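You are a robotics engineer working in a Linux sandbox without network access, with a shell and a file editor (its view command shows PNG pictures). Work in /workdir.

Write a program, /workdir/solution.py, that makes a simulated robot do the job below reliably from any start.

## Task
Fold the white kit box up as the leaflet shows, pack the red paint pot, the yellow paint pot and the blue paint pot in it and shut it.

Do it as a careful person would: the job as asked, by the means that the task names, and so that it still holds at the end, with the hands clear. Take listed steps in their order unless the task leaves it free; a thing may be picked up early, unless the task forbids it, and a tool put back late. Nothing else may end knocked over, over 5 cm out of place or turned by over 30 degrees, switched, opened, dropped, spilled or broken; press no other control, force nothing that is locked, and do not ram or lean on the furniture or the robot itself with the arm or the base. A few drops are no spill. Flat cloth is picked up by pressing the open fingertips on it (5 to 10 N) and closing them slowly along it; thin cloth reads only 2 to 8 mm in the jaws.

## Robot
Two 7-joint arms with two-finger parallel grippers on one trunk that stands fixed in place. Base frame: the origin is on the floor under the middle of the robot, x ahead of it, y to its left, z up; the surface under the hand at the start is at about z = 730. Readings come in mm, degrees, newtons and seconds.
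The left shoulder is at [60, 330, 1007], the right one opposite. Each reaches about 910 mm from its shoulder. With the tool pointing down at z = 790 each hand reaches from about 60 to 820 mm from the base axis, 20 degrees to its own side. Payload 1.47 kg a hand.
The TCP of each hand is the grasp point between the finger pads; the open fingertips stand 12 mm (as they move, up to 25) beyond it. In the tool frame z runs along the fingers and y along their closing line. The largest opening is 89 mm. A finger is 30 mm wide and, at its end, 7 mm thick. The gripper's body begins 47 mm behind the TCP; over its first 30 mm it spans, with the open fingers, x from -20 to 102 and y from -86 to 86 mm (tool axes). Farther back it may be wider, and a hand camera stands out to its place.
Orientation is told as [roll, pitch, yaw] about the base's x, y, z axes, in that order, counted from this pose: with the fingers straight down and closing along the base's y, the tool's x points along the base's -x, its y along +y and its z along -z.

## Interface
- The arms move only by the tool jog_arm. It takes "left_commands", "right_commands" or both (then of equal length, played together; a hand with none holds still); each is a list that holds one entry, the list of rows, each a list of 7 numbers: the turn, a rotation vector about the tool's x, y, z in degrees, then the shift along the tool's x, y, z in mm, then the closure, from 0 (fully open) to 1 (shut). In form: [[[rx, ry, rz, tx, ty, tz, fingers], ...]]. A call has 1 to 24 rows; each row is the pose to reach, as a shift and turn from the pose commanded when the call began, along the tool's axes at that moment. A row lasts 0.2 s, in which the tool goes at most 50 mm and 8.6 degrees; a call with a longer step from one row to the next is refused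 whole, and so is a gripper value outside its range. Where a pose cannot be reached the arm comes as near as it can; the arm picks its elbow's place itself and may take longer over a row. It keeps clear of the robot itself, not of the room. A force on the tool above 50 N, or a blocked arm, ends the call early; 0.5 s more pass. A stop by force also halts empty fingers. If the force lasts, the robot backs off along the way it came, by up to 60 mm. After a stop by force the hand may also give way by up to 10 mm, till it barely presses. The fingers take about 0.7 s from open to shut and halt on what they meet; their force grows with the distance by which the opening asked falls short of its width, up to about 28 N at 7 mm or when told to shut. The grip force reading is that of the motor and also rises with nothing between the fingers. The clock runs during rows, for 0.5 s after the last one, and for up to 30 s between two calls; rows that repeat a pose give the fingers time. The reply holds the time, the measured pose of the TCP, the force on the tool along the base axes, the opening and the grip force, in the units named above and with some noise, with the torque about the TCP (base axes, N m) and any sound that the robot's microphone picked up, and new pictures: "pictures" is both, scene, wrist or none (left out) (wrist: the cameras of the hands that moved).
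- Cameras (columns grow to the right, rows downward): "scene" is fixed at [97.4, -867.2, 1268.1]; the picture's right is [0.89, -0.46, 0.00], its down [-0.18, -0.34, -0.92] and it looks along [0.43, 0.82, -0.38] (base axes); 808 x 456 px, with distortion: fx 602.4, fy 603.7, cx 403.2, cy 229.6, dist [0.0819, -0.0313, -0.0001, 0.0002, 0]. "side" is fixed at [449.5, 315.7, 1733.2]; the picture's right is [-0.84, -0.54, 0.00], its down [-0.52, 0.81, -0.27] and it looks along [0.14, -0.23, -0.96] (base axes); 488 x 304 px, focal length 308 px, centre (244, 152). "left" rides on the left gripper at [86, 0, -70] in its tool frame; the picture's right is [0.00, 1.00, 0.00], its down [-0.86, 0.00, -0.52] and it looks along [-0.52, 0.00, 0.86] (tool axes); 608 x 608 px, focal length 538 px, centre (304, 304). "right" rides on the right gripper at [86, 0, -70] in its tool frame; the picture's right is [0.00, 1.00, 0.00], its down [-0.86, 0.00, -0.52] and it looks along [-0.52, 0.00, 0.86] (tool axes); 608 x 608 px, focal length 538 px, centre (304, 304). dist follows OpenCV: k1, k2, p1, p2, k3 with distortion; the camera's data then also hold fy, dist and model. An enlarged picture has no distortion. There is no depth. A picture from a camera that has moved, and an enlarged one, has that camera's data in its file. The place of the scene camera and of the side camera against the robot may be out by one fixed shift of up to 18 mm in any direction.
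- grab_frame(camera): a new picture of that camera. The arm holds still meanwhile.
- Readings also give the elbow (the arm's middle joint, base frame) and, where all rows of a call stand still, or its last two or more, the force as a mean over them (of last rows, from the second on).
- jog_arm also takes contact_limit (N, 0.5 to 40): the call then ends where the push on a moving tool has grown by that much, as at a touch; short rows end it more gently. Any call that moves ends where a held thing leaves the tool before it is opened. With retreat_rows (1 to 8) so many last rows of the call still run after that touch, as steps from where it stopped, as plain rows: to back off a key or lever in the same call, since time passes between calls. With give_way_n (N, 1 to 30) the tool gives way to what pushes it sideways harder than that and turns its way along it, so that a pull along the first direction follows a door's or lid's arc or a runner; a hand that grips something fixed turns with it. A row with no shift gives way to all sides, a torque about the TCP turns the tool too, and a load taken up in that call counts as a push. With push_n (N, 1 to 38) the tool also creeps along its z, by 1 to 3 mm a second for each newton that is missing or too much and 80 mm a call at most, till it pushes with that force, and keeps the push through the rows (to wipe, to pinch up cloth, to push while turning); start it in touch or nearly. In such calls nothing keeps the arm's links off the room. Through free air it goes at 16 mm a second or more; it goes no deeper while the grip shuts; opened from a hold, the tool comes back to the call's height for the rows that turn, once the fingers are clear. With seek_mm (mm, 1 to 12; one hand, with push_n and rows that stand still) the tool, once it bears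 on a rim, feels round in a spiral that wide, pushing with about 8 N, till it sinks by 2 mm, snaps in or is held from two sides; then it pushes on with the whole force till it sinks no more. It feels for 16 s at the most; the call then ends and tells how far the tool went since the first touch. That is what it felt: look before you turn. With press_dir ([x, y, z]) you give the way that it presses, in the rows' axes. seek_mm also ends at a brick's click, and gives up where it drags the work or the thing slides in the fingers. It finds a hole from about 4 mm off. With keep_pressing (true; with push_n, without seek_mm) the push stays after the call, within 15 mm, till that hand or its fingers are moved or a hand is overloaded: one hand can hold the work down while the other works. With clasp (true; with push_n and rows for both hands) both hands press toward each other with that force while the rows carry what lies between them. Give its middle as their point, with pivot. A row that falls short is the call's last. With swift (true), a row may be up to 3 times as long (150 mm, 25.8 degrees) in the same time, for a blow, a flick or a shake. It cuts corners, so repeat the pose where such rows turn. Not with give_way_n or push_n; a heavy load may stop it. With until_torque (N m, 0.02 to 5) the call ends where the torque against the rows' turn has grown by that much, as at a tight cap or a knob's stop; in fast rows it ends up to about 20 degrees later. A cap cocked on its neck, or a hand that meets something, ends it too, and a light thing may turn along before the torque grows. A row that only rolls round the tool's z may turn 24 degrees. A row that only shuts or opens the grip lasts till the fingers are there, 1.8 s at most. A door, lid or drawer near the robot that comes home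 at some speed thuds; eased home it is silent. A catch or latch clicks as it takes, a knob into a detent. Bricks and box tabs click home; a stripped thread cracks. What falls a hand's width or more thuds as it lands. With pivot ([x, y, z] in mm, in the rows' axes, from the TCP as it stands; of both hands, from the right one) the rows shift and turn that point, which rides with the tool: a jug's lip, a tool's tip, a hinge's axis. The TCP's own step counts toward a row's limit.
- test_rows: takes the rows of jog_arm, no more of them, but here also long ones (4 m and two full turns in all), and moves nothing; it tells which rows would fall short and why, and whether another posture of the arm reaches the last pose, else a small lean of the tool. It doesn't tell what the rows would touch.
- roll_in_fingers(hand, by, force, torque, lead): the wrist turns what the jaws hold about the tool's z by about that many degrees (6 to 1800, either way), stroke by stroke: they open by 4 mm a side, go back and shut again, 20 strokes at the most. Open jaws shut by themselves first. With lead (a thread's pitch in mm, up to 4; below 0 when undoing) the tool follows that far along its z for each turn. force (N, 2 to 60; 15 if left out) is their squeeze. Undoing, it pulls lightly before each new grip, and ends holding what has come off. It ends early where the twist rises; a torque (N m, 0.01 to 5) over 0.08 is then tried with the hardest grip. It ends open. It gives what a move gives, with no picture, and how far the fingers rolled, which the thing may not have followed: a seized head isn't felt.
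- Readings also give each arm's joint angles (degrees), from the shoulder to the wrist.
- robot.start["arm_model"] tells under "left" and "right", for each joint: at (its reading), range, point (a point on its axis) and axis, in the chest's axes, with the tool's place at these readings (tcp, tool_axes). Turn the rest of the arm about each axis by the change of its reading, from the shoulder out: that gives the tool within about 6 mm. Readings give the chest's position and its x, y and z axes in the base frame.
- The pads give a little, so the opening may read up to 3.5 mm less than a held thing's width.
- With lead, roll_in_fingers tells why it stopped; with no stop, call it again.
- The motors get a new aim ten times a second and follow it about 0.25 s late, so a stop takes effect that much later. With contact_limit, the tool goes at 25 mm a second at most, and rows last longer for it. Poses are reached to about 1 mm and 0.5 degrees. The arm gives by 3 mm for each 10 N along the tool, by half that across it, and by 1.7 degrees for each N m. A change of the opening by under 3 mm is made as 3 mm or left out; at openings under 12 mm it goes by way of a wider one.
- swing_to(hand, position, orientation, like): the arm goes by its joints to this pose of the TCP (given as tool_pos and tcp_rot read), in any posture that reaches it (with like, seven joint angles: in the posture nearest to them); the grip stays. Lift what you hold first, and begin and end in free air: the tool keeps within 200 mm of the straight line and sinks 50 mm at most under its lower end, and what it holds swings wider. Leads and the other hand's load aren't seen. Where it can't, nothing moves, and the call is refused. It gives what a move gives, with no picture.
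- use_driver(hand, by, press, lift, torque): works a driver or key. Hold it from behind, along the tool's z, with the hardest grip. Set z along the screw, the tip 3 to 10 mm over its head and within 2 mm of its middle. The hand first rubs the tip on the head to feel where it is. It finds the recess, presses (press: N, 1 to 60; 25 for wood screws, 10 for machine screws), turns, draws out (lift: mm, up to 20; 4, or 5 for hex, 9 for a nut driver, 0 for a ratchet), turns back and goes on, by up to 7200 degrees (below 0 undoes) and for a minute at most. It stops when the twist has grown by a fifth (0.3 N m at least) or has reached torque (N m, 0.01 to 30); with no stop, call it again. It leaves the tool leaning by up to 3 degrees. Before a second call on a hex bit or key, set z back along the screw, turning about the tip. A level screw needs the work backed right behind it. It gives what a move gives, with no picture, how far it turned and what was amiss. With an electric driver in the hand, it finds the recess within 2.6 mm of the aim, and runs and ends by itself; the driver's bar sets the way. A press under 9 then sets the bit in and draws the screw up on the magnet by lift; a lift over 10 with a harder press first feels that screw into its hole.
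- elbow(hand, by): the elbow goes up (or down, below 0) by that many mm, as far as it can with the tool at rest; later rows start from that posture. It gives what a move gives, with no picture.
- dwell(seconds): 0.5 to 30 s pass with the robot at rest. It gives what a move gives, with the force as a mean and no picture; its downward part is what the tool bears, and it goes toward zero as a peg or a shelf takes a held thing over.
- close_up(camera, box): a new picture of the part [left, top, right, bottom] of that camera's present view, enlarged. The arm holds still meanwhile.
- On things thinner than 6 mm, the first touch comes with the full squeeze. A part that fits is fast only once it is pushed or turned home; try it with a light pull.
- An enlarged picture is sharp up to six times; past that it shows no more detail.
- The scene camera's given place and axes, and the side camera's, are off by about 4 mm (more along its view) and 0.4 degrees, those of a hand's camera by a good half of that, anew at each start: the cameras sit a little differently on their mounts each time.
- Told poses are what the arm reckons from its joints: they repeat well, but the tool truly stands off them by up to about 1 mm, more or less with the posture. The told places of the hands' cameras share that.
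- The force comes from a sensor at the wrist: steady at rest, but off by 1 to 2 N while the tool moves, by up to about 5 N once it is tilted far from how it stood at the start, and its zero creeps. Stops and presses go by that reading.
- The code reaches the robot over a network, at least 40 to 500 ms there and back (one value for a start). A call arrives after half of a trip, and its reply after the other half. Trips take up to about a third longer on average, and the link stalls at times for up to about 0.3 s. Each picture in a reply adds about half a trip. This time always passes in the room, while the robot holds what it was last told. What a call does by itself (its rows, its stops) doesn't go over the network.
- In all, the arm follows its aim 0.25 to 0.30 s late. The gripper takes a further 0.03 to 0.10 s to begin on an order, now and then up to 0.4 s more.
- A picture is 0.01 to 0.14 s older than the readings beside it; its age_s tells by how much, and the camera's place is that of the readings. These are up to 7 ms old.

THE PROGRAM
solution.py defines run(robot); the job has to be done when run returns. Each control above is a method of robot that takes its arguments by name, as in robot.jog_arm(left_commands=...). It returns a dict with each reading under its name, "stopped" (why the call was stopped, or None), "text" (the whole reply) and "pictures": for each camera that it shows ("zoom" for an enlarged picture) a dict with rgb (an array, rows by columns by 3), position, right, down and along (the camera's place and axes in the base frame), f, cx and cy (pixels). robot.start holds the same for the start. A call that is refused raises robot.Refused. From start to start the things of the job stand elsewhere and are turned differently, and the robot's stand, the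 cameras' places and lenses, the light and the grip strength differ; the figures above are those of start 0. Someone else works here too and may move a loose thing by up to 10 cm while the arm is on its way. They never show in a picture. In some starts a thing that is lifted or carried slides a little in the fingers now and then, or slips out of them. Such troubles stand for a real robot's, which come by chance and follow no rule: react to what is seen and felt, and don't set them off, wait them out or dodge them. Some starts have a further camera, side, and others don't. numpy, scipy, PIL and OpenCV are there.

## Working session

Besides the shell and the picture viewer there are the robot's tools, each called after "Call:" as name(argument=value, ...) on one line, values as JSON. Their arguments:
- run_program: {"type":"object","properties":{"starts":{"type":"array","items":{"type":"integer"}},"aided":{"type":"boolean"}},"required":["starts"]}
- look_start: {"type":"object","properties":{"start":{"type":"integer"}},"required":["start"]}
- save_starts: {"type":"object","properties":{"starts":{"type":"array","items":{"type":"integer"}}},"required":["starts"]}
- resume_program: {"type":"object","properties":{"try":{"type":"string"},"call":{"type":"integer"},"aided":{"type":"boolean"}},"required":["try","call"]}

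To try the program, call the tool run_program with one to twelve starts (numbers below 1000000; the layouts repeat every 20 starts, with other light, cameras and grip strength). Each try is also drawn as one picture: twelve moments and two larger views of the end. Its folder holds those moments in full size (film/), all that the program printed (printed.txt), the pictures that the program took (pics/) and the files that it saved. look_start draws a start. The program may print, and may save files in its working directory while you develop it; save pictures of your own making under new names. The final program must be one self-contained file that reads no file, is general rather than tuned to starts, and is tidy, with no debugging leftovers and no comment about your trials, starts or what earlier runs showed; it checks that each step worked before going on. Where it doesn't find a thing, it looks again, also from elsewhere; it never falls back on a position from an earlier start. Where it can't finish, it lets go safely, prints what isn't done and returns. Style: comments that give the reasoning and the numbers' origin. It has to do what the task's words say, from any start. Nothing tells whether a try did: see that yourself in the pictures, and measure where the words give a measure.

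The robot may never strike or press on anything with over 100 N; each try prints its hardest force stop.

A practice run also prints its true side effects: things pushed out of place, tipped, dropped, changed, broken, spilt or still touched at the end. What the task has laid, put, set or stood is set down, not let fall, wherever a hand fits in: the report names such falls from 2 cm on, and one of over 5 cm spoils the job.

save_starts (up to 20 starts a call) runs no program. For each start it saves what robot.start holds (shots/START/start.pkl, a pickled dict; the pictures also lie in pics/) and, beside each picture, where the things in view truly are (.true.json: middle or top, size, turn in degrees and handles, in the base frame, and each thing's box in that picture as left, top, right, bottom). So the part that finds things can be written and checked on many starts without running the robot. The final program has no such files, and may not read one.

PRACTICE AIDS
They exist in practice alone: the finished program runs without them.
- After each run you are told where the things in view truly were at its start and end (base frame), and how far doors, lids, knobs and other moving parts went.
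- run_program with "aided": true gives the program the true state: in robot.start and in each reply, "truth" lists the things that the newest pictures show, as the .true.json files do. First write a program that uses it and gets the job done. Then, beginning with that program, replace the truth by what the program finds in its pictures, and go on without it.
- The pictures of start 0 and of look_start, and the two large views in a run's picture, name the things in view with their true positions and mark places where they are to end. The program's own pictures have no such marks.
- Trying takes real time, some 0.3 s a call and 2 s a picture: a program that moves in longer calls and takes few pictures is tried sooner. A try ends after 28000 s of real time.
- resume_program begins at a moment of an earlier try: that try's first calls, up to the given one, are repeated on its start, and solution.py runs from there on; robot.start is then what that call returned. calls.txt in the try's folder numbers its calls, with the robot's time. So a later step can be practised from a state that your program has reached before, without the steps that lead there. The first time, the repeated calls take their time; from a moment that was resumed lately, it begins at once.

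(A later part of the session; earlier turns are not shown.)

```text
truly, at the start (base frame, mm): white kit box middle [495.0, 72.0, 731.0], turned -3.0 degrees; red paint pot middle [639.0, -172.0, 744.0], turned -26.0 degrees; white kit box inside top [495.0, 74.0, 733.0], turned -3.0 degrees; yellow paint pot middle [330.0, -146.0, 744.0], turned 1.0 degrees; blue paint pot middle [493.0, -189.0, 744.0], turned 90.0 degrees; white kit box back wall middle [500.0, 186.0, 731.0], turned to -0.0 degrees (shut 90.0, open 0.0); white kit box lid middle [504.0, 293.0, 731.0], turned to 0.0 degrees (shut 90.0, open 0.0); white kit box left back ear middle [377.0, 190.0, 731.0], turned to 0.0 degrees (shut 90.0, open 0.0); white kit box right back ear middle [623.0, 179.0, 731.0], turned to 0.0 degrees (shut 90.0, open 0.0); white kit box left lid wing middle [392.0, 302.0, 731.0], turned to 0.0 degrees (shut 90.0, open 0.0); white kit box right lid wing middle [617.0, 292.0, 731.0], turned to 0.0 degrees (shut 90.0, open 0.0); kit box leaflet middle [741.0, 105.0, 863.0], turned -91.0 degrees; white kit box left side middle [372.0, 78.0, 731.0], turned to 0.0 degrees (shut 90.0, open 0.0); white kit box right side middle [618.0, 67.0, 731.0], turned to -0.0 degrees (shut 90.0, open 0.0); white kit box lid flap middle [509.0, 397.0, 731.0], turned to -0.0 degrees (shut 90.0, open 0.0); white kit box inner wall middle [487.0, -100.0, 731.0], turned to -0.0 degrees (shut 90.0, open 0.0)
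truly, at the end (base frame, mm): white kit box middle [429.0, 29.0, 731.0], turned 0.0 degrees; red paint pot middle [476.0, 59.0, 747.0], turned -29.0 degrees; white kit box inside top [429.0, 31.0, 733.0], turned 0.0 degrees; yellow paint pot middle [381.0, 57.0, 747.0], turned 1.0 degrees; blue paint pot middle [429.0, 8.0, 747.0], turned 84.0 degrees; white kit box left front ear middle [362.0, -55.0, 758.0], turned to 89.6 degrees (shut 90.0, open 0.0); white kit box wall top middle [430.0, -54.0, 785.0], turned to 87.6 degrees (shut 90.0, open 0.0); white kit box front wall middle [430.0, -57.0, 758.0], turned to 89.5 degrees (shut 90.0, open 0.0); white kit box inner wall middle [430.0, -50.0, 759.0], turned to 91.7 degrees (shut 90.0, open 0.0); white kit box lid flap middle [430.0, -46.0, 757.0], turned to 85.4 degrees (shut 90.0, open 0.0); white kit box left side middle [333.0, 29.0, 758.0], turned to 89.6 degrees (shut 90.0, open 0.0); white kit box left lid wing middle [339.0, 33.0, 761.0], turned to 96.1 degrees (shut 90.0, open 0.0); white kit box lid middle [429.0, 36.0, 782.0], turned to 94.3 degrees (shut 90.0, open 0.0); white kit box right front ear middle [497.0, -54.0, 758.0], turned to 89.6 degrees (shut 90.0, open 0.0); white kit box left back ear middle [361.0, 112.0, 758.0], turned to 89.5 degrees (shut 90.0, open 0.0); white kit box right lid wing middle [519.0, 34.0, 761.0], turned to 96.8 degrees (shut 90.0, open 0.0)
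truly, parts that move: white kit box back wall turns from 90 (shut) to 0 (open) degrees: -0 at the start, -1.5 to 90.5 on the way, 87.7 at the end; white kit box lid turns from 90 (shut) to 0 (open) degrees: 0 at the start, -1 to 94.3 on the way, 94.3 at the end; white kit box left back ear turns from 90 (shut) to 0 (open) degrees: 0 at the start, -22.6 to 162.8 on the way, 89.5 at the end; white kit box right back ear turns from 90 (shut) to 0 (open) degrees: 0 at the start, -11.5 to 164.5 on the way, 89.5 at the end; white kit box left lid wing turns from 90 (shut) to 0 (open) degrees: 0 at the start, 0 to 168.2 on the way, 96.1 at the end; white kit box right lid wing turns from 90 (shut) to 0 (open) degrees: 0 at the start, 0 to 169.8 on the way, 96.8 at the end; white kit box left side turns from 90 (shut) to 0 (open) degrees: 0 at the start, 0 to 144.4 on the way, 89.6 at the end; white kit box right side turns from 90 (shut) to 0 (open) degrees: -0 at the start, -0 to 140.2 on the way, 89.6 at the end
The box is folded, packed and shut.

start 69: the program ran to its end; ended at 950 s after 437 calls; force stops 0; side effects: none; picture: runs/058_start69/film.png
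truly, at the start (base frame, mm): white kit box middle [519.0, 236.0, 731.0], turned 0.0 degrees; red paint pot middle [467.0, -87.0, 744.0], turned 96.0 degrees; white kit box inside top [519.0, 238.0, 733.0], turned 0.0 degrees; yellow paint pot middle [624.0, -29.0, 744.0], turned -147.0 degrees; blue paint pot middle [646.0, -115.0, 744.0], turned -120.0 degrees; white kit box back wall middle [519.0, 349.0, 731.0], turned to -0.0 degrees (shut 90.0, open 0.0); white kit box right back ear middle [642.0, 348.0, 731.0], turned to 0.0 degrees (shut 90.0, open 0.0); white kit box right side middle [642.0, 236.0, 731.0], turned to 0.0 degrees (shut 90.0, open 0.0); kit box leaflet middle [792.0, 267.0, 863.0], turned -90.0 degrees; white kit box lid middle [519.0, 457.0, 731.0], turned to 0.0 degrees (shut 90.0, open 0.0); white kit box right lid wing middle [631.0, 461.0, 731.0], turned to 0.0 degrees (shut 90.0, open 0.0); white kit box left back ear middle [396.0, 348.0, 731.0], turned to 0.0 degrees (shut 90.0, open 0.0); white kit box left side middle [396.0, 236.0, 731.0], turned to 0.0 degrees (shut 90.0, open 0.0); white kit box front wall middle [519.0, 123.0, 731.0], turned to -0.0 degrees (shut 90.0, open 0.0); white kit box right front ear middle [642.0, 123.0, 731.0], turned to -0.0 degrees (shut 90.0, open 0.0); white kit box left lid wing middle [406.0, 461.0, 731.0], turned to 0.0 degrees (shut 90.0, open 0.0)
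truly, at the end (base frame, mm): white kit box middle [429.0, 27.0, 731.0], turned 0.0 degrees; red paint pot middle [475.0, 56.0, 747.0], turned 86.0 degrees; white kit box inside top [429.0, 29.0, 733.0], turned 0.0 degrees; yellow paint pot middle [381.0, 55.0, 747.0], turned -157.0 degrees; blue paint pot middle [428.0, 4.0, 747.0], turned -128.0 degrees; white kit box left front ear middle [362.0, -57.0, 758.0], turned to 89.6 degrees (shut 90.0, open 0.0); white kit box wall top middle [430.0, -57.0, 785.0], turned to 87.5 degrees (shut 90.0, open 0.0); white kit box front wall middle [430.0, -60.0, 758.0], turned to 89.5 degrees (shut 90.0, open 0.0); white kit box inner wall middle [430.0, -53.0, 759.0], turned to 91.7 degrees (shut 90.0, open 0.0); white kit box lid flap middle [430.0, -48.0, 756.0], turned to 85.2 degrees (shut 90.0, open 0.0); white kit box left side middle [332.0, 26.0, 758.0], turned to 89.7 degrees (shut 90.0, open 0.0); white kit box left lid wing middle [339.0, 31.0, 761.0], turned to 95.4 degrees (shut 90.0, open 0.0); white kit box lid middle [429.0, 34.0, 781.0], turned to 94.5 degrees (shut 90.0, open 0.0); white kit box right front ear middle [497.0, -56.0, 758.0], turned to 89.6 degrees (shut 90.0, open 0.0); white kit box left back ear middle [361.0, 110.0, 758.0], turned to 89.5 degrees (shut 90.0, open 0.0); white kit box right lid wing middle [519.0, 32.0, 761.0], turned to 95.5 degrees (shut 90.0, open 0.0)
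truly, parts that move: white kit box back wall turns from 90 (shut) to 0 (open) degrees: -0 at the start, -1.3 to 90.5 on the way, 87.8 at the end; white kit box right back ear turns from 90 (shut) to 0 (open) degrees: 0 at the start, -13.5 to 164 on the way, 89.5 at the end; white kit box right side turns from 90 (shut) to 0 (open) degrees: 0 at the start, 0 to 141.2 on the way, 89.7 at the end; white kit box lid turns from 90 (shut) to 0 (open) degrees: 0 at the start, -1 to 94.6 on the way, 94.5 at the end; white kit box right lid wing turns from 90 (shut) to 0 (open) degrees: 0 at the start, 0 to 166.6 on the way, 95.5 at the end; white kit box left back ear turns from 90 (shut) to 0 (open) degrees: 0 at the start, -21.6 to 163.1 on the way, 89.5 at the end; white kit box left side turns from 90 (shut) to 0 (open) degrees: 0 at the start, 0 to 144 on the way, 89.7 at the end; white kit box front wall turns from 90 (shut) to 0 (open) degrees: -0 at the start, -0.1 to 90.5 on the way, 89.5 at the end
The box is folded, packed and shut.

start 70: the program ran to its end; ended at 852 s after 412 calls; force stops 0; side effects: none; picture: runs/058_start70/film.png
truly, at the start (base frame, mm): white kit box middle [460.0, 92.0, 731.0], turned 27.0 degrees; red paint pot middle [492.0, -261.0, 744.0], turned -37.0 degrees; white kit box inside top [460.0, 93.0, 733.0], turned 27.0 degrees; yellow paint pot middle [347.0, -288.0, 744.0], turned 33.0 degrees; blue paint pot middle [625.0, -153.0, 744.0], turned 13.0 degrees; white kit box right side middle [571.0, 147.0, 731.0], turned to 0.0 degrees (shut 90.0, open 0.0); white kit box back wall middle [410.0, 193.0, 731.0], turned to -0.0 degrees (shut 90.0, open 0.0); white kit box front wall middle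 [511.0, -9.0, 731.0], turned to -0.0 degrees (shut 90.0, open 0.0); white kit box right back ear middle [520.0, 248.0, 731.0], turned to 0.0 degrees (shut 90.0, open 0.0); white kit box right front ear middle [621.0, 46.0, 731.0], turned to -0.0 degrees (shut 90.0, open 0.0); white kit box left side middle [350.0, 37.0, 731.0], turned to 0.0 degrees (shut 90.0, open 0.0); white kit box wall top middle [525.0, -36.0, 731.0], turned to -0.0 degrees (shut 90.0, open 0.0); white kit box left back ear middle [300.0, 137.0, 731.0], turned to 0.0 degrees (shut 90.0, open 0.0); white kit box inner wall middle [538.0, -62.0, 731.0], turned to -0.0 degrees (shut 90.0, open 0.0); white kit box left front ear middle [401.0, -64.0, 731.0], turned to -0.0 degrees (shut 90.0, open 0.0); white kit box lid middle [361.0, 290.0, 731.0], turned to -0.0 degrees (shut 90.0, open 0.0)
truly, at the end (base frame, mm): white kit box middle [427.0, 29.0, 731.0], turned 0.0 degrees; red paint pot middle [472.0, 60.0, 747.0], turned -33.0 degrees; white kit box inside top [427.0, 31.0, 733.0], turned 0.0 degrees; yellow paint pot middle [378.0, 57.0, 747.0], turned 42.0 degrees; blue paint pot middle [428.0, 7.0, 747.0], turned 9.0 degrees; white kit box left front ear middle [360.0, -55.0, 758.0], turned to 89.6 degrees (shut 90.0, open 0.0); white kit box wall top middle [428.0, -54.0, 785.0], turned to 88.8 degrees (shut 90.0, open 0.0); white kit box front wall middle [428.0, -57.0, 758.0], turned to 89.5 degrees (shut 90.0, open 0.0); white kit box inner wall middle [428.0, -50.0, 759.0], turned to 90.5 degrees (shut 90.0, open 0.0); white kit box lid flap middle [428.0, -46.0, 756.0], turned to 85.2 degrees (shut 90.0, open 0.0); white kit box left side middle [331.0, 29.0, 758.0], turned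 to 89.7 degrees (shut 90.0, open 0.0); white kit box left lid wing middle [337.0, 33.0, 760.0], turned to 94.4 degrees (shut 90.0, open 0.0); white kit box lid middle [427.0, 36.0, 781.0], turned to 94.6 degrees (shut 90.0, open 0.0); white kit box right front ear middle [495.0, -54.0, 758.0], turned to 89.6 degrees (shut 90.0, open 0.0); white kit box left back ear middle [359.0, 112.0, 758.0], turned to 89.5 degrees (shut 90.0, open 0.0); white kit box right lid wing middle [517.0, 34.0, 760.0], turned to 95.1 degrees (shut 90.0, open 0.0)
truly, parts that move: white kit box right side turns from 90 (shut) to 0 (open) degrees: 0 at the start, 0 to 140.4 on the way, 89.7 at the end; white kit box back wall turns from 90 (shut) to 0 (open) degrees: -0 at the start, -1.6 to 90.5 on the way, 87.8 at the end; white kit box front wall turns from 90 (shut) to 0 (open) degrees: -0 at the start, -0.1 to 90.8 on the way, 89.5 at the end; white kit box right back ear turns from 90 (shut) to 0 (open) degrees: 0 at the start, -11.8 to 164.3 on the way, 89.5 at the end; white kit box right front ear turns from 90 (shut) to 0 (open) degrees: -0 at the start, -11.9 to 160.5 on the way, 89.6 at the end; white kit box left side turns from 90 (shut) to 0 (open) degrees: 0 at the start, 0 to 144.6 on the way, 89.7 at the end; white kit box wall top turns from 90 (shut) to 0 (open) degrees: -0 at the start, -0 to 89.5 on the way, 88.8 at the end; white kit box left back ear turns from 90 (shut) to 0 (open) degrees: 0 at the start, -23.4 to 160.2 on the way, 89.5 at the end
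The box is folded, packed and shut.

start 71: the program ran to its end; ended at 1021 s after 427 calls; force stops 0; side effects: none; picture: runs/058_start71/film.png
truly, at the start (base frame, mm): white kit box middle [514.0, 169.0, 731.0], turned 4.0 degrees; red paint pot middle [410.0, -97.0, 744.0], turned -21.0 degrees; white kit box inside top [514.0, 171.0, 733.0], turned 4.0 degrees; yellow paint pot middle [524.0, -170.0, 744.0], turned 107.0 degrees; blue paint pot middle [613.0, -211.0, 744.0], turned -79.0 degrees; white kit box inner wall middle [525.0, -3.0, 731.0], turned to -0.0 degrees (shut 90.0, open 0.0); white kit box left side middle [391.0, 161.0, 731.0], turned to 0.0 degrees (shut 90.0, open 0.0); white kit box wall top middle [523.0, 26.0, 731.0], turned to -0.0 degrees (shut 90.0, open 0.0); white kit box left front ear middle [399.0, 49.0, 731.0], turned to -0.0 degrees (shut 90.0, open 0.0); white kit box left back ear middle [384.0, 274.0, 731.0], turned to 0.0 degrees (shut 90.0, open 0.0); white kit box front wall middle [521.0, 56.0, 731.0], turned to -0.0 degrees (shut 90.0, open 0.0); white kit box back wall middle [507.0, 282.0, 731.0], turned to -0.0 degrees (shut 90.0, open 0.0); white kit box left lid wing middle [387.0, 386.0, 731.0], turned to 0.0 degrees (shut 90.0, open 0.0); white kit box right side middle [637.0, 177.0, 731.0], turned to 0.0 degrees (shut 90.0, open 0.0); white kit box lid middle [500.0, 390.0, 731.0], turned to 0.0 degrees (shut 90.0, open 0.0); white kit box right back ear middle [630.0, 289.0, 731.0], turned to 0.0 degrees (shut 90.0, open 0.0)
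truly, at the end (base frame, mm): white kit box middle [468.0, 26.0, 731.0], turned 1.0 degrees; red paint pot middle [514.0, 55.0, 747.0], turned -30.0 degrees; white kit box inside top [468.0, 28.0, 733.0], turned 1.0 degrees; yellow paint pot middle [420.0, 52.0, 747.0], turned 101.0 degrees; blue paint pot middle [467.0, 3.0, 747.0], turned -76.0 degrees; white kit box left front ear middle [402.0, -58.0, 758.0], turned to 89.6 degrees (shut 90.0, open 0.0); white kit box wall top middle [469.0, -57.0, 785.0], turned to 88.0 degrees (shut 90.0, open 0.0); white kit box front wall middle [469.0, -60.0, 758.0], turned to 89.5 degrees (shut 90.0, open 0.0); white kit box inner wall middle [469.0, -53.0, 759.0], turned to 91.3 degrees (shut 90.0, open 0.0); white kit box lid flap middle [469.0, -49.0, 756.0], turned to 85.2 degrees (shut 90.0, open 0.0); white kit box left side middle [371.0, 25.0, 758.0], turned to 89.7 degrees (shut 90.0, open 0.0); white kit box left lid wing middle [378.0, 30.0, 761.0], turned to 95.7 degrees (shut 90.0, open 0.0); white kit box lid middle [468.0, 34.0, 781.0], turned to 94.5 degrees (shut 90.0, open 0.0); white kit box right front ear middle [536.0, -56.0, 758.0], turned to 89.6 degrees (shut 90.0, open 0.0); white kit box left back ear middle [399.0, 109.0, 758.0], turned to 89.5 degrees (shut 90.0, open 0.0); white kit box right lid wing middle [557.0, 32.0, 761.0], turned to 96.2 degrees (shut 90.0, open 0.0)
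truly, parts that move: white kit box inner wall turns from 90 (shut) to 0 (open) degrees: -0 at the start, -0 to 122.3 on the way, 91.3 at the end; white kit box left side turns from 90 (shut) to 0 (open) degrees: 0 at the start, 0 to 142.9 on the way, 89.7 at the end; white kit box wall top turns from 90 (shut) to 0 (open) degrees: -0 at the start, -0 to 88.2 on the way, 88 at the end; white kit box left front ear turns from 90 (shut) to 0 (open) degrees: -0 at the start, -18.6 to 164 on the way, 89.6 at the end; white kit box left back ear turns from 90 (shut) to 0 (open) degrees: 0 at the start, -18.5 to 162.9 on the way, 89.5 at the end; white kit box front wall turns from 90 (shut) to 0 (open) degrees: -0 at the start, -0.1 to 90.8 on the way, 89.5 at the end; white kit box back wall turns from 90 (shut) to 0 (open) degrees: -0 at the start, -1.5 to 90.5 on the way, 87.8 at the end; white kit box left lid wing turns from 90 (shut) to 0 (open) degrees: 0 at the start, 0 to 166.2 on the way, 95.7 at the end
The box is folded, packed and shut.
```

```bash
cd /workdir && cat dev/p1_arms.py dev/p2_sight.py dev/p2b_fit.py dev/p3_steps.py | cmp - solution.py && echo "final build in place" && cp solution.py dev/fallback_058.py && ls runs/058_start62 runs/058_start62/film && cat > dev/ends.py <<'E'
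import sys,glob,cv2,numpy as np
T=[]
for d in sorted(glob.glob(f'/workdir/runs/{sys.argv[1]}_start*')):
    im=cv2.imread(sorted(glob.glob(d+'/film/*.png'))[-1]); h,w=im.shape[:2]
    im=cv2.resize(im[int(.3*h):int(.95*h),int(.22*w):int(.72*w)],(400,292)); cv2.putText(im,d.split('_')[-1],(5,20),0,0.7,(0,255,255),2); T.append(im)
T+=[np.zeros_like(T[0])]*(-len(T)%4)
cv2.imwrite('/workdir/dev/ends.png',np.vstack([np.hstack(T[i:i+4]) for i in range(0,len(T),4)]))
E
python3 dev/ends.py 058
```

```text
final build in place
runs/058_start62:
calls.txt
film
film.png
pics
printed.txt
solution.py

runs/058_start62/film:
00_0s.png
01_41s.png
02_76s.png
03_120s.png
04_172s.png
05_246s.png
06_353s.png
07_488s.png
08_668s.png
09_782s.png
10_915s.png
11_1037s.png
```

View /workdir/dev/ends.png

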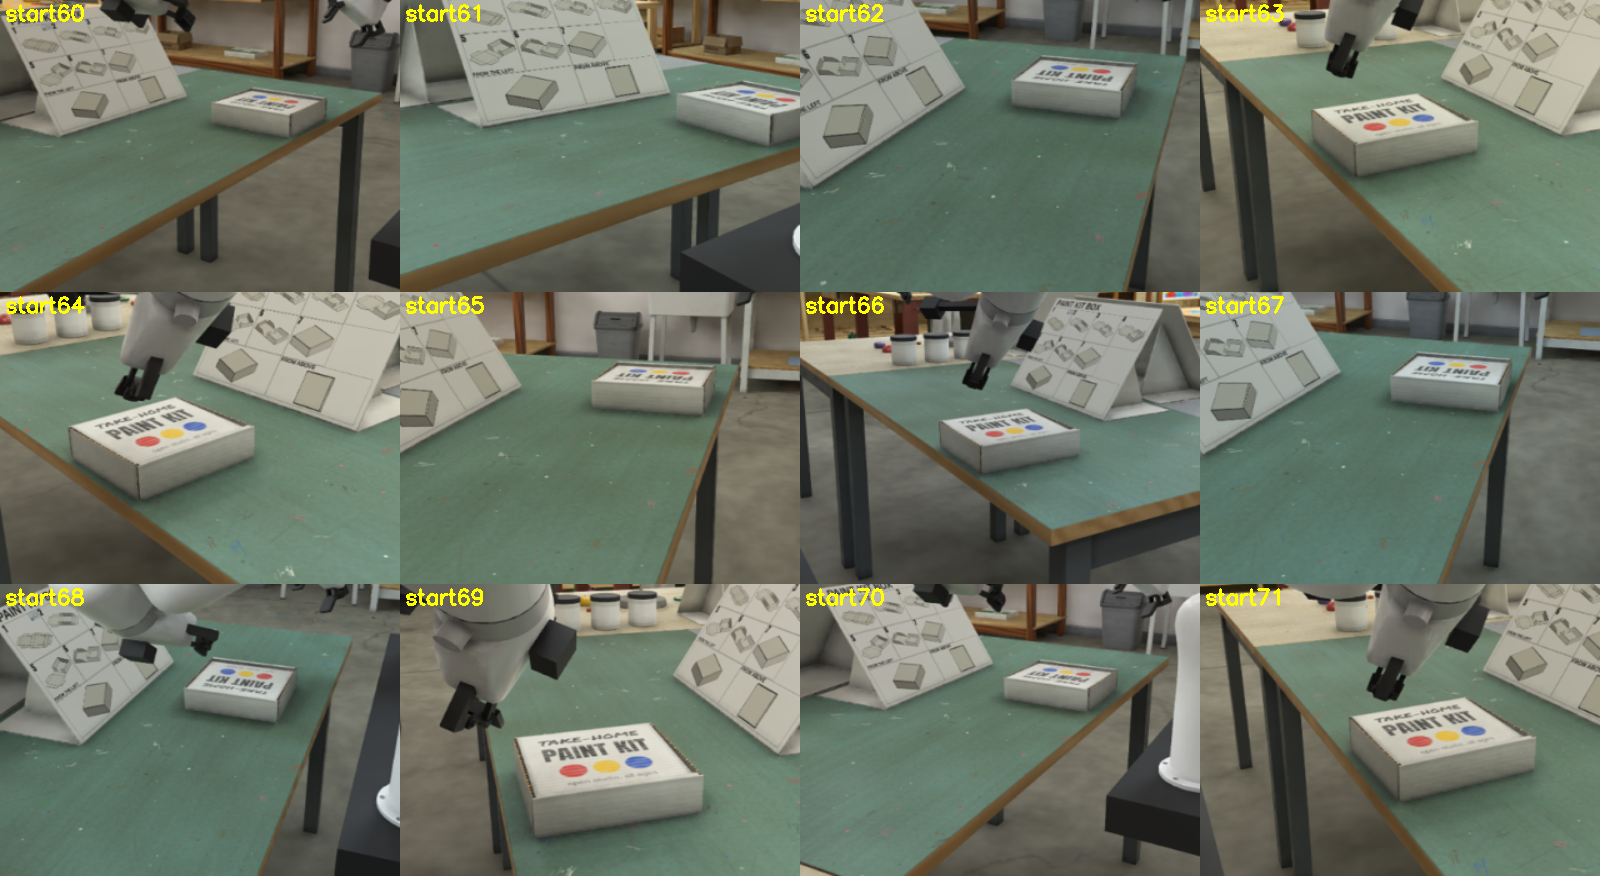

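Call:
run_program(starts=[72,73,74,75,76,77,78,79,82,88,96,116], aided=false)

```text
start 72: the program ran to its end; ended at 936 s after 409 calls; force stops 0; side effects: none; picture: runs/059_start72/film.png
truly, at the start (base frame, mm): white kit box middle [476.0, 37.0, 731.0], turned -14.0 degrees; red paint pot middle [358.0, -190.0, 744.0], turned -27.0 degrees; white kit box inside top [477.0, 38.0, 733.0], turned -14.0 degrees; yellow paint pot middle [483.0, -311.0, 744.0], turned 39.0 degrees; blue paint pot middle [553.0, -226.0, 744.0], turned -77.0 degrees; white kit box left side middle [357.0, 67.0, 731.0], turned to 0.0 degrees (shut 90.0, open 0.0); white kit box inner wall middle [434.0, -131.0, 731.0], turned to -0.0 degrees (shut 90.0, open 0.0); white kit box left front ear middle [330.0, -42.0, 731.0], turned to -0.0 degrees (shut 90.0, open 0.0); white kit box wall top middle [441.0, -102.0, 731.0], turned to -0.0 degrees (shut 90.0, open 0.0); white kit box front wall middle [449.0, -73.0, 731.0], turned to -0.0 degrees (shut 90.0, open 0.0); white kit box left back ear middle [385.0, 176.0, 731.0], turned to 0.0 degrees (shut 90.0, open 0.0); white kit box back wall middle [504.0, 146.0, 731.0], turned to -0.0 degrees (shut 90.0, open 0.0); white kit box right front ear middle [568.0, -103.0, 731.0], turned to -0.0 degrees (shut 90.0, open 0.0); white kit box right side middle [596.0, 6.0, 731.0], turned to 0.0 degrees (shut 90.0, open 0.0); white kit box left lid wing middle [422.0, 282.0, 731.0], turned to 0.0 degrees (shut 90.0, open 0.0); white kit box right back ear middle [623.0, 116.0, 731.0], turned to 0.0 degrees (shut 90.0, open 0.0)
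truly, at the end (base frame, mm): white kit box middle [428.0, 31.0, 731.0], turned 0.0 degrees; red paint pot middle [474.0, 61.0, 747.0], turned -36.0 degrees; white kit box inside top [428.0, 32.0, 733.0], turned 0.0 degrees; yellow paint pot middle [380.0, 59.0, 747.0], turned 49.0 degrees; blue paint pot middle [427.0, 9.0, 747.0], turned -77.0 degrees; white kit box left front ear middle [361.0, -53.0, 758.0], turned to 89.6 degrees (shut 90.0, open 0.0); white kit box wall top middle [428.0, -53.0, 785.0], turned to 87.7 degrees (shut 90.0, open 0.0); white kit box front wall middle [428.0, -56.0, 758.0], turned to 89.5 degrees (shut 90.0, open 0.0); white kit box inner wall middle [428.0, -49.0, 759.0], turned to 91.5 degrees (shut 90.0, open 0.0); white kit box lid flap middle [428.0, -45.0, 756.0], turned to 85.2 degrees (shut 90.0, open 0.0); white kit box left side middle [331.0, 30.0, 758.0], turned to 89.7 degrees (shut 90.0, open 0.0); white kit box left lid wing middle [338.0, 34.0, 760.0], turned to 95.1 degrees (shut 90.0, open 0.0); white kit box lid middle [428.0, 38.0, 781.0], turned to 94.6 degrees (shut 90.0, open 0.0); white kit box right front ear middle [496.0, -52.0, 758.0], turned to 89.6 degrees (shut 90.0, open 0.0); white kit box left back ear middle [360.0, 114.0, 758.0], turned to 89.5 degrees (shut 90.0, open 0.0); white kit box right lid wing middle [518.0, 36.0, 761.0], turned to 95.9 degrees (shut 90.0, open 0.0)
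truly, parts that move: white kit box left side turns from 90 (shut) to 0 (open) degrees: 0 at the start, 0 to 142.9 on the way, 89.7 at the end; white kit box inner wall turns from 90 (shut) to 0 (open) degrees: -0 at the start, -0 to 123.3 on the way, 91.5 at the end; white kit box left front ear turns from 90 (shut) to 0 (open) degrees: -0 at the start, -18.7 to 159.6 on the way, 89.6 at the end; white kit box wall top turns from 90 (shut) to 0 (open) degrees: -0 at the start, -0 to 88.3 on the way, 87.7 at the end; white kit box front wall turns from 90 (shut) to 0 (open) degrees: -0 at the start, -0.1 to 90.5 on the way, 89.5 at the end; white kit box left back ear turns from 90 (shut) to 0 (open) degrees: 0 at the start, -18.6 to 162.1 on the way, 89.5 at the end; white kit box back wall turns from 90 (shut) to 0 (open) degrees: -0 at the start, -1.1 to 90.5 on the way, 87.8 at the end; white kit box right front ear turns from 90 (shut) to 0 (open) degrees: -0 at the start, -13.9 to 168.6 on the way, 89.6 at the end
The box is folded, packed and shut.

start 73: the program ran to its end; ended at 1059 s after 413 calls; force stops 0; side effects: none; picture: runs/059_start73/film.png
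truly, at the start (base frame, mm): white kit box middle [438.0, 122.0, 731.0], turned -11.0 degrees; red paint pot middle [655.0, -100.0, 744.0], turned -19.0 degrees; white kit box inside top [438.0, 124.0, 733.0], turned -11.0 degrees; yellow paint pot middle [509.0, -224.0, 744.0], turned 86.0 degrees; blue paint pot middle [657.0, -233.0, 744.0], turned 76.0 degrees; white kit box back wall middle [459.0, 233.0, 731.0], turned to -0.0 degrees (shut 90.0, open 0.0); white kit box left side middle [317.0, 145.0, 731.0], turned to -0.0 degrees (shut 90.0, open 0.0); white kit box left back ear middle [338.0, 256.0, 731.0], turned to 0.0 degrees (shut 90.0, open 0.0); white kit box right side middle [559.0, 99.0, 731.0], turned to 0.0 degrees (shut 90.0, open 0.0); white kit box right back ear middle [580.0, 209.0, 731.0], turned to 0.0 degrees (shut 90.0, open 0.0); white kit box front wall middle [416.0, 11.0, 731.0], turned to -0.0 degrees (shut 90.0, open 0.0); white kit box lid middle [480.0, 339.0, 731.0], turned to 0.0 degrees (shut 90.0, open 0.0); white kit box wall top middle [410.0, -19.0, 731.0], turned to -0.0 degrees (shut 90.0, open 0.0); white kit box left front ear middle [296.0, 35.0, 731.0], turned to -0.0 degrees (shut 90.0, open 0.0); white kit box inner wall middle [405.0, -47.0, 731.0], turned to -0.0 degrees (shut 90.0, open 0.0); white kit box left lid wing middle [370.0, 364.0, 731.0], turned to 0.0 degrees (shut 90.0, open 0.0)
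truly, at the end (base frame, mm): white kit box middle [428.0, 29.0, 731.0], turned 1.0 degrees; red paint pot middle [472.0, 58.0, 747.0], turned -26.0 degrees; white kit box inside top [428.0, 31.0, 733.0], turned 1.0 degrees; yellow paint pot middle [380.0, 56.0, 747.0], turned 86.0 degrees; blue paint pot middle [427.0, 6.0, 747.0], turned 81.0 degrees; white kit box left front ear middle [363.0, -56.0, 758.0], turned to 89.6 degrees (shut 90.0, open 0.0); white kit box wall top middle [430.0, -54.0, 785.0], turned to 87.3 degrees (shut 90.0, open 0.0); white kit box front wall middle [430.0, -58.0, 758.0], turned to 89.5 degrees (shut 90.0, open 0.0); white kit box inner wall middle [430.0, -51.0, 759.0], turned to 92.0 degrees (shut 90.0, open 0.0); white kit box lid flap middle [430.0, -46.0, 756.0], turned to 85.2 degrees (shut 90.0, open 0.0); white kit box left side middle [332.0, 27.0, 758.0], turned to 89.7 degrees (shut 90.0, open 0.0); white kit box left lid wing middle [339.0, 32.0, 761.0], turned to 96.9 degrees (shut 90.0, open 0.0); white kit box lid middle [428.0, 36.0, 781.0], turned to 94.5 degrees (shut 90.0, open 0.0); white kit box right front ear middle [497.0, -53.0, 758.0], turned to 89.6 degrees (shut 90.0, open 0.0); white kit box left back ear middle [359.0, 111.0, 758.0], turned to 89.5 degrees (shut 90.0, open 0.0); white kit box right lid wing middle [517.0, 36.0, 761.0], turned to 97.9 degrees (shut 90.0, open 0.0)
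truly, parts that move: white kit box back wall turns from 90 (shut) to 0 (open) degrees: -0 at the start, -1.4 to 90.5 on the way, 87.8 at the end; white kit box left side turns from 90 (shut) to 0 (open) degrees: -0 at the start, -0 to 144.8 on the way, 89.7 at the end; white kit box left back ear turns from 90 (shut) to 0 (open) degrees: 0 at the start, -23.8 to 164 on the way, 89.5 at the end; white kit box right side turns from 90 (shut) to 0 (open) degrees: 0 at the start, 0 to 141.5 on the way, 89.7 at the end; white kit box right back ear turns from 90 (shut) to 0 (open) degrees: 0 at the start, -14.2 to 163.5 on the way, 89.5 at the end; white kit box front wall turns from 90 (shut) to 0 (open) degrees: -0 at the start, -0.1 to 90.6 on the way, 89.5 at the end; white kit box lid turns from 90 (shut) to 0 (open) degrees: 0 at the start, -1 to 94.5 on the way, 94.5 at the end; white kit box wall top turns from 90 (shut) to 0 (open) degrees: -0 at the start, -0 to 88.4 on the way, 87.3 at the end
The box is folded, packed and shut.

start 74: the program ran to its end; ended at 1011 s after 422 calls; force stops 0; side effects: none; picture: runs/059_start74/film.png
truly, at the start (base frame, mm): white kit box middle [524.0, 119.0, 731.0], turned -23.0 degrees; red paint pot middle [532.0, -328.0, 744.0], turned -108.0 degrees; white kit box inside top [525.0, 121.0, 733.0], turned -23.0 degrees; yellow paint pot middle [434.0, -267.0, 744.0], turned -64.0 degrees; blue paint pot middle [610.0, -185.0, 744.0], turned 52.0 degrees; white kit box left side middle [411.0, 167.0, 731.0], turned to 0.0 degrees (shut 90.0, open 0.0); white kit box front wall middle [480.0, 15.0, 731.0], turned to -0.0 degrees (shut 90.0, open 0.0); white kit box left front ear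 middle [367.0, 63.0, 731.0], turned to -0.0 degrees (shut 90.0, open 0.0); white kit box wall top middle [469.0, -13.0, 731.0], turned to -0.0 degrees (shut 90.0, open 0.0); white kit box inner wall middle [457.0, -40.0, 731.0], turned to -0.0 degrees (shut 90.0, open 0.0); white kit box back wall middle [569.0, 224.0, 731.0], turned to -0.0 degrees (shut 90.0, open 0.0); white kit box left back ear middle [455.0, 271.0, 731.0], turned to 0.0 degrees (shut 90.0, open 0.0); white kit box right side middle [638.0, 71.0, 731.0], turned to 0.0 degrees (shut 90.0, open 0.0); white kit box right front ear middle [594.0, -32.0, 731.0], turned to -0.0 degrees (shut 90.0, open 0.0); white kit box right back ear middle [682.0, 175.0, 731.0], turned to 0.0 degrees (shut 90.0, open 0.0); white kit box lid middle [611.0, 323.0, 731.0], turned to 0.0 degrees (shut 90.0, open 0.0)
truly, at the end (base frame, mm): white kit box middle [467.0, 31.0, 731.0], turned 1.0 degrees; red paint pot middle [514.0, 60.0, 747.0], turned -74.0 degrees; white kit box inside top [467.0, 33.0, 733.0], turned 1.0 degrees; yellow paint pot middle [419.0, 57.0, 747.0], turned -60.0 degrees; blue paint pot middle [466.0, 11.0, 747.0], turned 46.0 degrees; white kit box left front ear middle [401.0, -54.0, 758.0], turned to 89.6 degrees (shut 90.0, open 0.0); white kit box wall top middle [469.0, -52.0, 785.0], turned to 87.8 degrees (shut 90.0, open 0.0); white kit box front wall middle [469.0, -56.0, 758.0], turned to 89.5 degrees (shut 90.0, open 0.0); white kit box inner wall middle [469.0, -49.0, 759.0], turned to 91.5 degrees (shut 90.0, open 0.0); white kit box lid flap middle [469.0, -44.0, 757.0], turned to 85.4 degrees (shut 90.0, open 0.0); white kit box left side middle [370.0, 29.0, 758.0],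 turned to 89.6 degrees (shut 90.0, open 0.0); white kit box left lid wing middle [377.0, 33.0, 761.0], turned to 97.0 degrees (shut 90.0, open 0.0); white kit box lid middle [466.0, 38.0, 782.0], turned to 94.3 degrees (shut 90.0, open 0.0); white kit box right front ear middle [536.0, -51.0, 758.0], turned to 89.6 degrees (shut 90.0, open 0.0); white kit box left back ear middle [397.0, 113.0, 758.0], turned to 89.5 degrees (shut 90.0, open 0.0); white kit box right lid wing middle [556.0, 38.0, 761.0], turned to 97.0 degrees (shut 90.0, open 0.0)
truly, parts that move: white kit box left side turns from 90 (shut) to 0 (open) degrees: 0 at the start, 0 to 143.2 on the way, 89.6 at the end; white kit box front wall turns from 90 (shut) to 0 (open) degrees: -0 at the start, -0.1 to 90.8 on the way, 89.5 at the end; white kit box left front ear turns from 90 (shut) to 0 (open) degrees: -0 at the start, -19.6 to 164.3 on the way, 89.6 at the end; white kit box wall top turns from 90 (shut) to 0 (open) degrees: -0 at the start, -0 to 88.2 on the way, 87.8 at the end; white kit box inner wall turns from 90 (shut) to 0 (open) degrees: -0 at the start, -0 to 123.1 on the way, 91.5 at the end; white kit box back wall turns from 90 (shut) to 0 (open) degrees: -0 at the start, -1.4 to 90.5 on the way, 87.8 at the end; white kit box left back ear turns from 90 (shut) to 0 (open) degrees: 0 at the start, -19.6 to 163.1 on the way, 89.5 at the end; white kit box right side turns from 90 (shut) to 0 (open) degrees: 0 at the start, 0 to 141.6 on the way, 89.6 at the end
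Could not pack the red pot: what the right hand held has slipped from it.
The box is folded, packed and shut.

start 75: the program ran to its end; ended at 995 s after 423 calls; force stops 0; side effects: none; picture: runs/059_start75/film.png
truly, at the start (base frame, mm): white kit box middle [594.0, 122.0, 731.0], turned 5.0 degrees; red paint pot middle [793.0, -90.0, 744.0], turned -156.0 degrees; white kit box inside top [594.0, 124.0, 733.0], turned 5.0 degrees; yellow paint pot middle [568.0, -201.0, 744.0], turned -22.0 degrees; blue paint pot middle [661.0, -135.0, 744.0], turned -7.0 degrees; white kit box left back ear middle [462.0, 224.0, 731.0], turned to 0.0 degrees (shut 90.0, open 0.0); white kit box left side middle [471.0, 112.0, 731.0], turned to 0.0 degrees (shut 90.0, open 0.0); white kit box back wall middle [585.0, 235.0, 731.0], turned to -0.0 degrees (shut 90.0, open 0.0); white kit box left lid wing middle [464.0, 337.0, 731.0], turned to 0.0 degrees (shut 90.0, open 0.0); white kit box lid middle [576.0, 343.0, 731.0], turned to 0.0 degrees (shut 90.0, open 0.0); white kit box left front ear middle [481.0, 0.0, 731.0], turned to -0.0 degrees (shut 90.0, open 0.0); white kit box front wall middle [603.0, 9.0, 731.0], turned to -0.0 degrees (shut 90.0, open 0.0); white kit box right back ear middle [708.0, 244.0, 731.0], turned to 0.0 degrees (shut 90.0, open 0.0); white kit box wall top middle [606.0, -21.0, 731.0], turned to -0.0 degrees (shut 90.0, open 0.0); white kit box right side middle [717.0, 132.0, 731.0], turned to 0.0 degrees (shut 90.0, open 0.0); white kit box right lid wing middle [688.0, 355.0, 731.0], turned to 0.0 degrees (shut 90.0, open 0.0)
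truly, at the end (base frame, mm): white kit box middle [515.0, 27.0, 731.0], turned 0.0 degrees; red paint pot middle [558.0, 55.0, 747.0], turned -160.0 degrees; white kit box inside top [515.0, 29.0, 733.0], turned 0.0 degrees; yellow paint pot middle [466.0, 55.0, 747.0], turned -24.0 degrees; blue paint pot middle [514.0, 4.0, 747.0], turned -12.0 degrees; white kit box left front ear middle [448.0, -57.0, 758.0], turned to 89.6 degrees (shut 90.0, open 0.0); white kit box wall top middle [515.0, -56.0, 785.0], turned to 87.8 degrees (shut 90.0, open 0.0); white kit box front wall middle [515.0, -60.0, 758.0], turned to 89.5 degrees (shut 90.0, open 0.0); white kit box inner wall middle [515.0, -52.0, 759.0], turned to 91.4 degrees (shut 90.0, open 0.0); white kit box lid flap middle [515.0, -48.0, 756.0], turned to 85.2 degrees (shut 90.0, open 0.0); white kit box left side middle [418.0, 27.0, 758.0], turned to 89.7 degrees (shut 90.0, open 0.0); white kit box left lid wing middle [425.0, 31.0, 761.0], turned to 96.4 degrees (shut 90.0, open 0.0); white kit box lid middle [515.0, 34.0, 781.0], turned to 94.5 degrees (shut 90.0, open 0.0); white kit box right front ear middle [583.0, -56.0, 758.0], turned to 89.6 degrees (shut 90.0, open 0.0); white kit box left back ear middle [447.0, 110.0, 758.0], turned to 89.5 degrees (shut 90.0, open 0.0); white kit box right lid wing middle [605.0, 32.0, 761.0], turned to 95.6 degrees (shut 90.0, open 0.0)
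truly, parts that move: white kit box left back ear turns from 90 (shut) to 0 (open) degrees: 0 at the start, -19.3 to 161.9 on the way, 89.5 at the end; white kit box left side turns from 90 (shut) to 0 (open) degrees: 0 at the start, 0 to 143.2 on the way, 89.7 at the end; white kit box back wall turns from 90 (shut) to 0 (open) degrees: -0 at the start, -1.6 to 90.5 on the way, 87.8 at the end; white kit box left lid wing turns from 90 (shut) to 0 (open) degrees: 0 at the start, -0.1 to 167.4 on the way, 96.4 at the end; white kit box lid turns from 90 (shut) to 0 (open) degrees: 0 at the start, -1 to 94.5 on the way, 94.5 at the end; white kit box left front ear turns from 90 (shut) to 0 (open) degrees: -0 at the start, -19.4 to 163.3 on the way, 89.6 at the end; white kit box front wall turns from 90 (shut) to 0 (open) degrees: -0 at the start, -0.1 to 90.5 on the way, 89.5 at the end; white kit box right back ear turns from 90 (shut) to 0 (open) degrees: 0 at the start, -11.8 to 163.2 on the way, 89.5 at the end
The box is folded, packed and shut.

start 76: the program ran to its end; ended at 891 s after 431 calls; force stops 0; side effects: none; picture: runs/059_start76/film.png
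truly, at the start (base frame, mm): white kit box middle [511.0, 281.0, 731.0], turned 168.0 degrees; red paint pot middle [507.0, -151.0, 744.0], turned 13.0 degrees; white kit box inside top [510.0, 279.0, 733.0], turned 168.0 degrees; yellow paint pot middle [613.0, -135.0, 744.0], turned -135.0 degrees; blue paint pot middle [705.0, -179.0, 744.0], turned -50.0 degrees; white kit box left side middle [631.0, 255.0, 731.0], turned to 0.0 degrees (shut 90.0, open 0.0); white kit box left front ear middle [654.0, 366.0, 731.0], turned to -0.0 degrees (shut 90.0, open 0.0); white kit box front wall middle [534.0, 392.0, 731.0], turned to -0.0 degrees (shut 90.0, open 0.0); white kit box left back ear middle [608.0, 145.0, 731.0], turned to 0.0 degrees (shut 90.0, open 0.0); white kit box wall top middle [540.0, 421.0, 731.0], turned to -0.0 degrees (shut 90.0, open 0.0); white kit box back wall middle [487.0, 170.0, 731.0], turned to -0.0 degrees (shut 90.0, open 0.0); kit box leaflet middle [798.0, 142.0, 863.0], turned -99.0 degrees; white kit box inner wall middle [546.0, 450.0, 731.0], turned to -0.0 degrees (shut 90.0, open 0.0); white kit box right side middle [390.0, 306.0, 731.0], turned to 0.0 degrees (shut 90.0, open 0.0); white kit box lid flap middle [444.0, -37.0, 731.0], turned to 0.0 degrees (shut 90.0, open 0.0); white kit box right front ear middle [413.0, 416.0, 731.0], turned to -0.0 degrees (shut 90.0, open 0.0)
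truly, at the end (base frame, mm): white kit box middle [466.0, 189.0, 731.0], turned -179.0 degrees; red paint pot middle [514.0, 161.0, 747.0], turned 5.0 degrees; white kit box inside top [466.0, 187.0, 733.0], turned -179.0 degrees; yellow paint pot middle [422.0, 161.0, 747.0], turned -142.0 degrees; blue paint pot middle [467.0, 211.0, 747.0], turned -51.0 degrees; white kit box right front ear middle [398.0, 271.0, 758.0], turned to 89.6 degrees (shut 90.0, open 0.0); white kit box wall top middle [465.0, 272.0, 785.0], turned to 87.9 degrees (shut 90.0, open 0.0); white kit box front wall middle [465.0, 275.0, 758.0], turned to 89.5 degrees (shut 90.0, open 0.0); white kit box inner wall middle [465.0, 268.0, 759.0], turned to 91.4 degrees (shut 90.0, open 0.0); white kit box lid flap middle [465.0, 264.0, 756.0], turned to 85.1 degrees (shut 90.0, open 0.0); white kit box right side middle [369.0, 187.0, 758.0], turned to 89.7 degrees (shut 90.0, open 0.0); white kit box right lid wing middle [376.0, 183.0, 761.0], turned to 96.1 degrees (shut 90.0, open 0.0); white kit box lid middle [466.0, 181.0, 781.0], turned to 94.5 degrees (shut 90.0, open 0.0); white kit box left front ear middle [532.0, 273.0, 758.0], turned to 89.6 degrees (shut 90.0, open 0.0); white kit box right back ear middle [400.0, 104.0, 758.0], turned to 89.5 degrees (shut 90.0, open 0.0); white kit box left lid wing middle [556.0, 185.0, 761.0], turned to 96.1 degrees (shut 90.0, open 0.0)
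truly, parts that move: white kit box left side turns from 90 (shut) to 0 (open) degrees: 0 at the start, 0 to 141.5 on the way, 89.7 at the end; white kit box left front ear turns from 90 (shut) to 0 (open) degrees: -0 at the start, -14.3 to 163 on the way, 89.6 at the end; white kit box front wall turns from 90 (shut) to 0 (open) degrees: -0 at the start, -0.1 to 90.5 on the way, 89.5 at the end; white kit box left back ear turns from 90 (shut) to 0 (open) degrees: 0 at the start, -14.3 to 163.7 on the way, 89.5 at the end; white kit box wall top turns from 90 (shut) to 0 (open) degrees: -0 at the start, -0 to 89.8 on the way, 87.9 at the end; white kit box back wall turns from 90 (shut) to 0 (open) degrees: -0 at the start, -1 to 90.5 on the way, 87.8 at the end; white kit box inner wall turns from 90 (shut) to 0 (open) degrees: -0 at the start, -0 to 123.8 on the way, 91.4 at the end; white kit box right side turns from 90 (shut) to 0 (open) degrees: 0 at the start, 0 to 144.7 on the way, 89.7 at the end
The box is folded, packed and shut.

start 77: the program ran to its end; ended at 870 s after 419 calls; force stops 0; side effects: none; picture: runs/059_start77/film.png
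truly, at the start (base frame, mm): white kit box middle [600.0, 121.0, 731.0], turned 22.0 degrees; red paint pot middle [633.0, -173.0, 744.0], turned 177.0 degrees; white kit box inside top [600.0, 123.0, 733.0], turned 22.0 degrees; yellow paint pot middle [536.0, -196.0, 744.0], turned -168.0 degrees; blue paint pot middle [714.0, -263.0, 744.0], turned -14.0 degrees; white kit box left side middle [486.0, 76.0, 731.0], turned to 0.0 degrees (shut 90.0, open 0.0); white kit box left back ear middle [444.0, 180.0, 731.0], turned to 0.0 degrees (shut 90.0, open 0.0); white kit box back wall middle [558.0, 227.0, 731.0], turned to -0.0 degrees (shut 90.0, open 0.0); white kit box left front ear middle [528.0, -29.0, 731.0], turned to -0.0 degrees (shut 90.0, open 0.0); white kit box left lid wing middle [413.0, 289.0, 731.0], turned to 0.0 degrees (shut 90.0, open 0.0); white kit box front wall middle [642.0, 16.0, 731.0], turned to -0.0 degrees (shut 90.0, open 0.0); white kit box lid middle [518.0, 327.0, 731.0], turned to -0.0 degrees (shut 90.0, open 0.0); white kit box wall top middle [653.0, -12.0, 731.0], turned to -0.0 degrees (shut 90.0, open 0.0); white kit box inner wall middle [664.0, -39.0, 731.0], turned to -0.0 degrees (shut 90.0, open 0.0); white kit box right side middle [715.0, 167.0, 731.0], turned to 0.0 degrees (shut 90.0, open 0.0); white kit box right back ear middle [673.0, 272.0, 731.0], turned to 0.0 degrees (shut 90.0, open 0.0)
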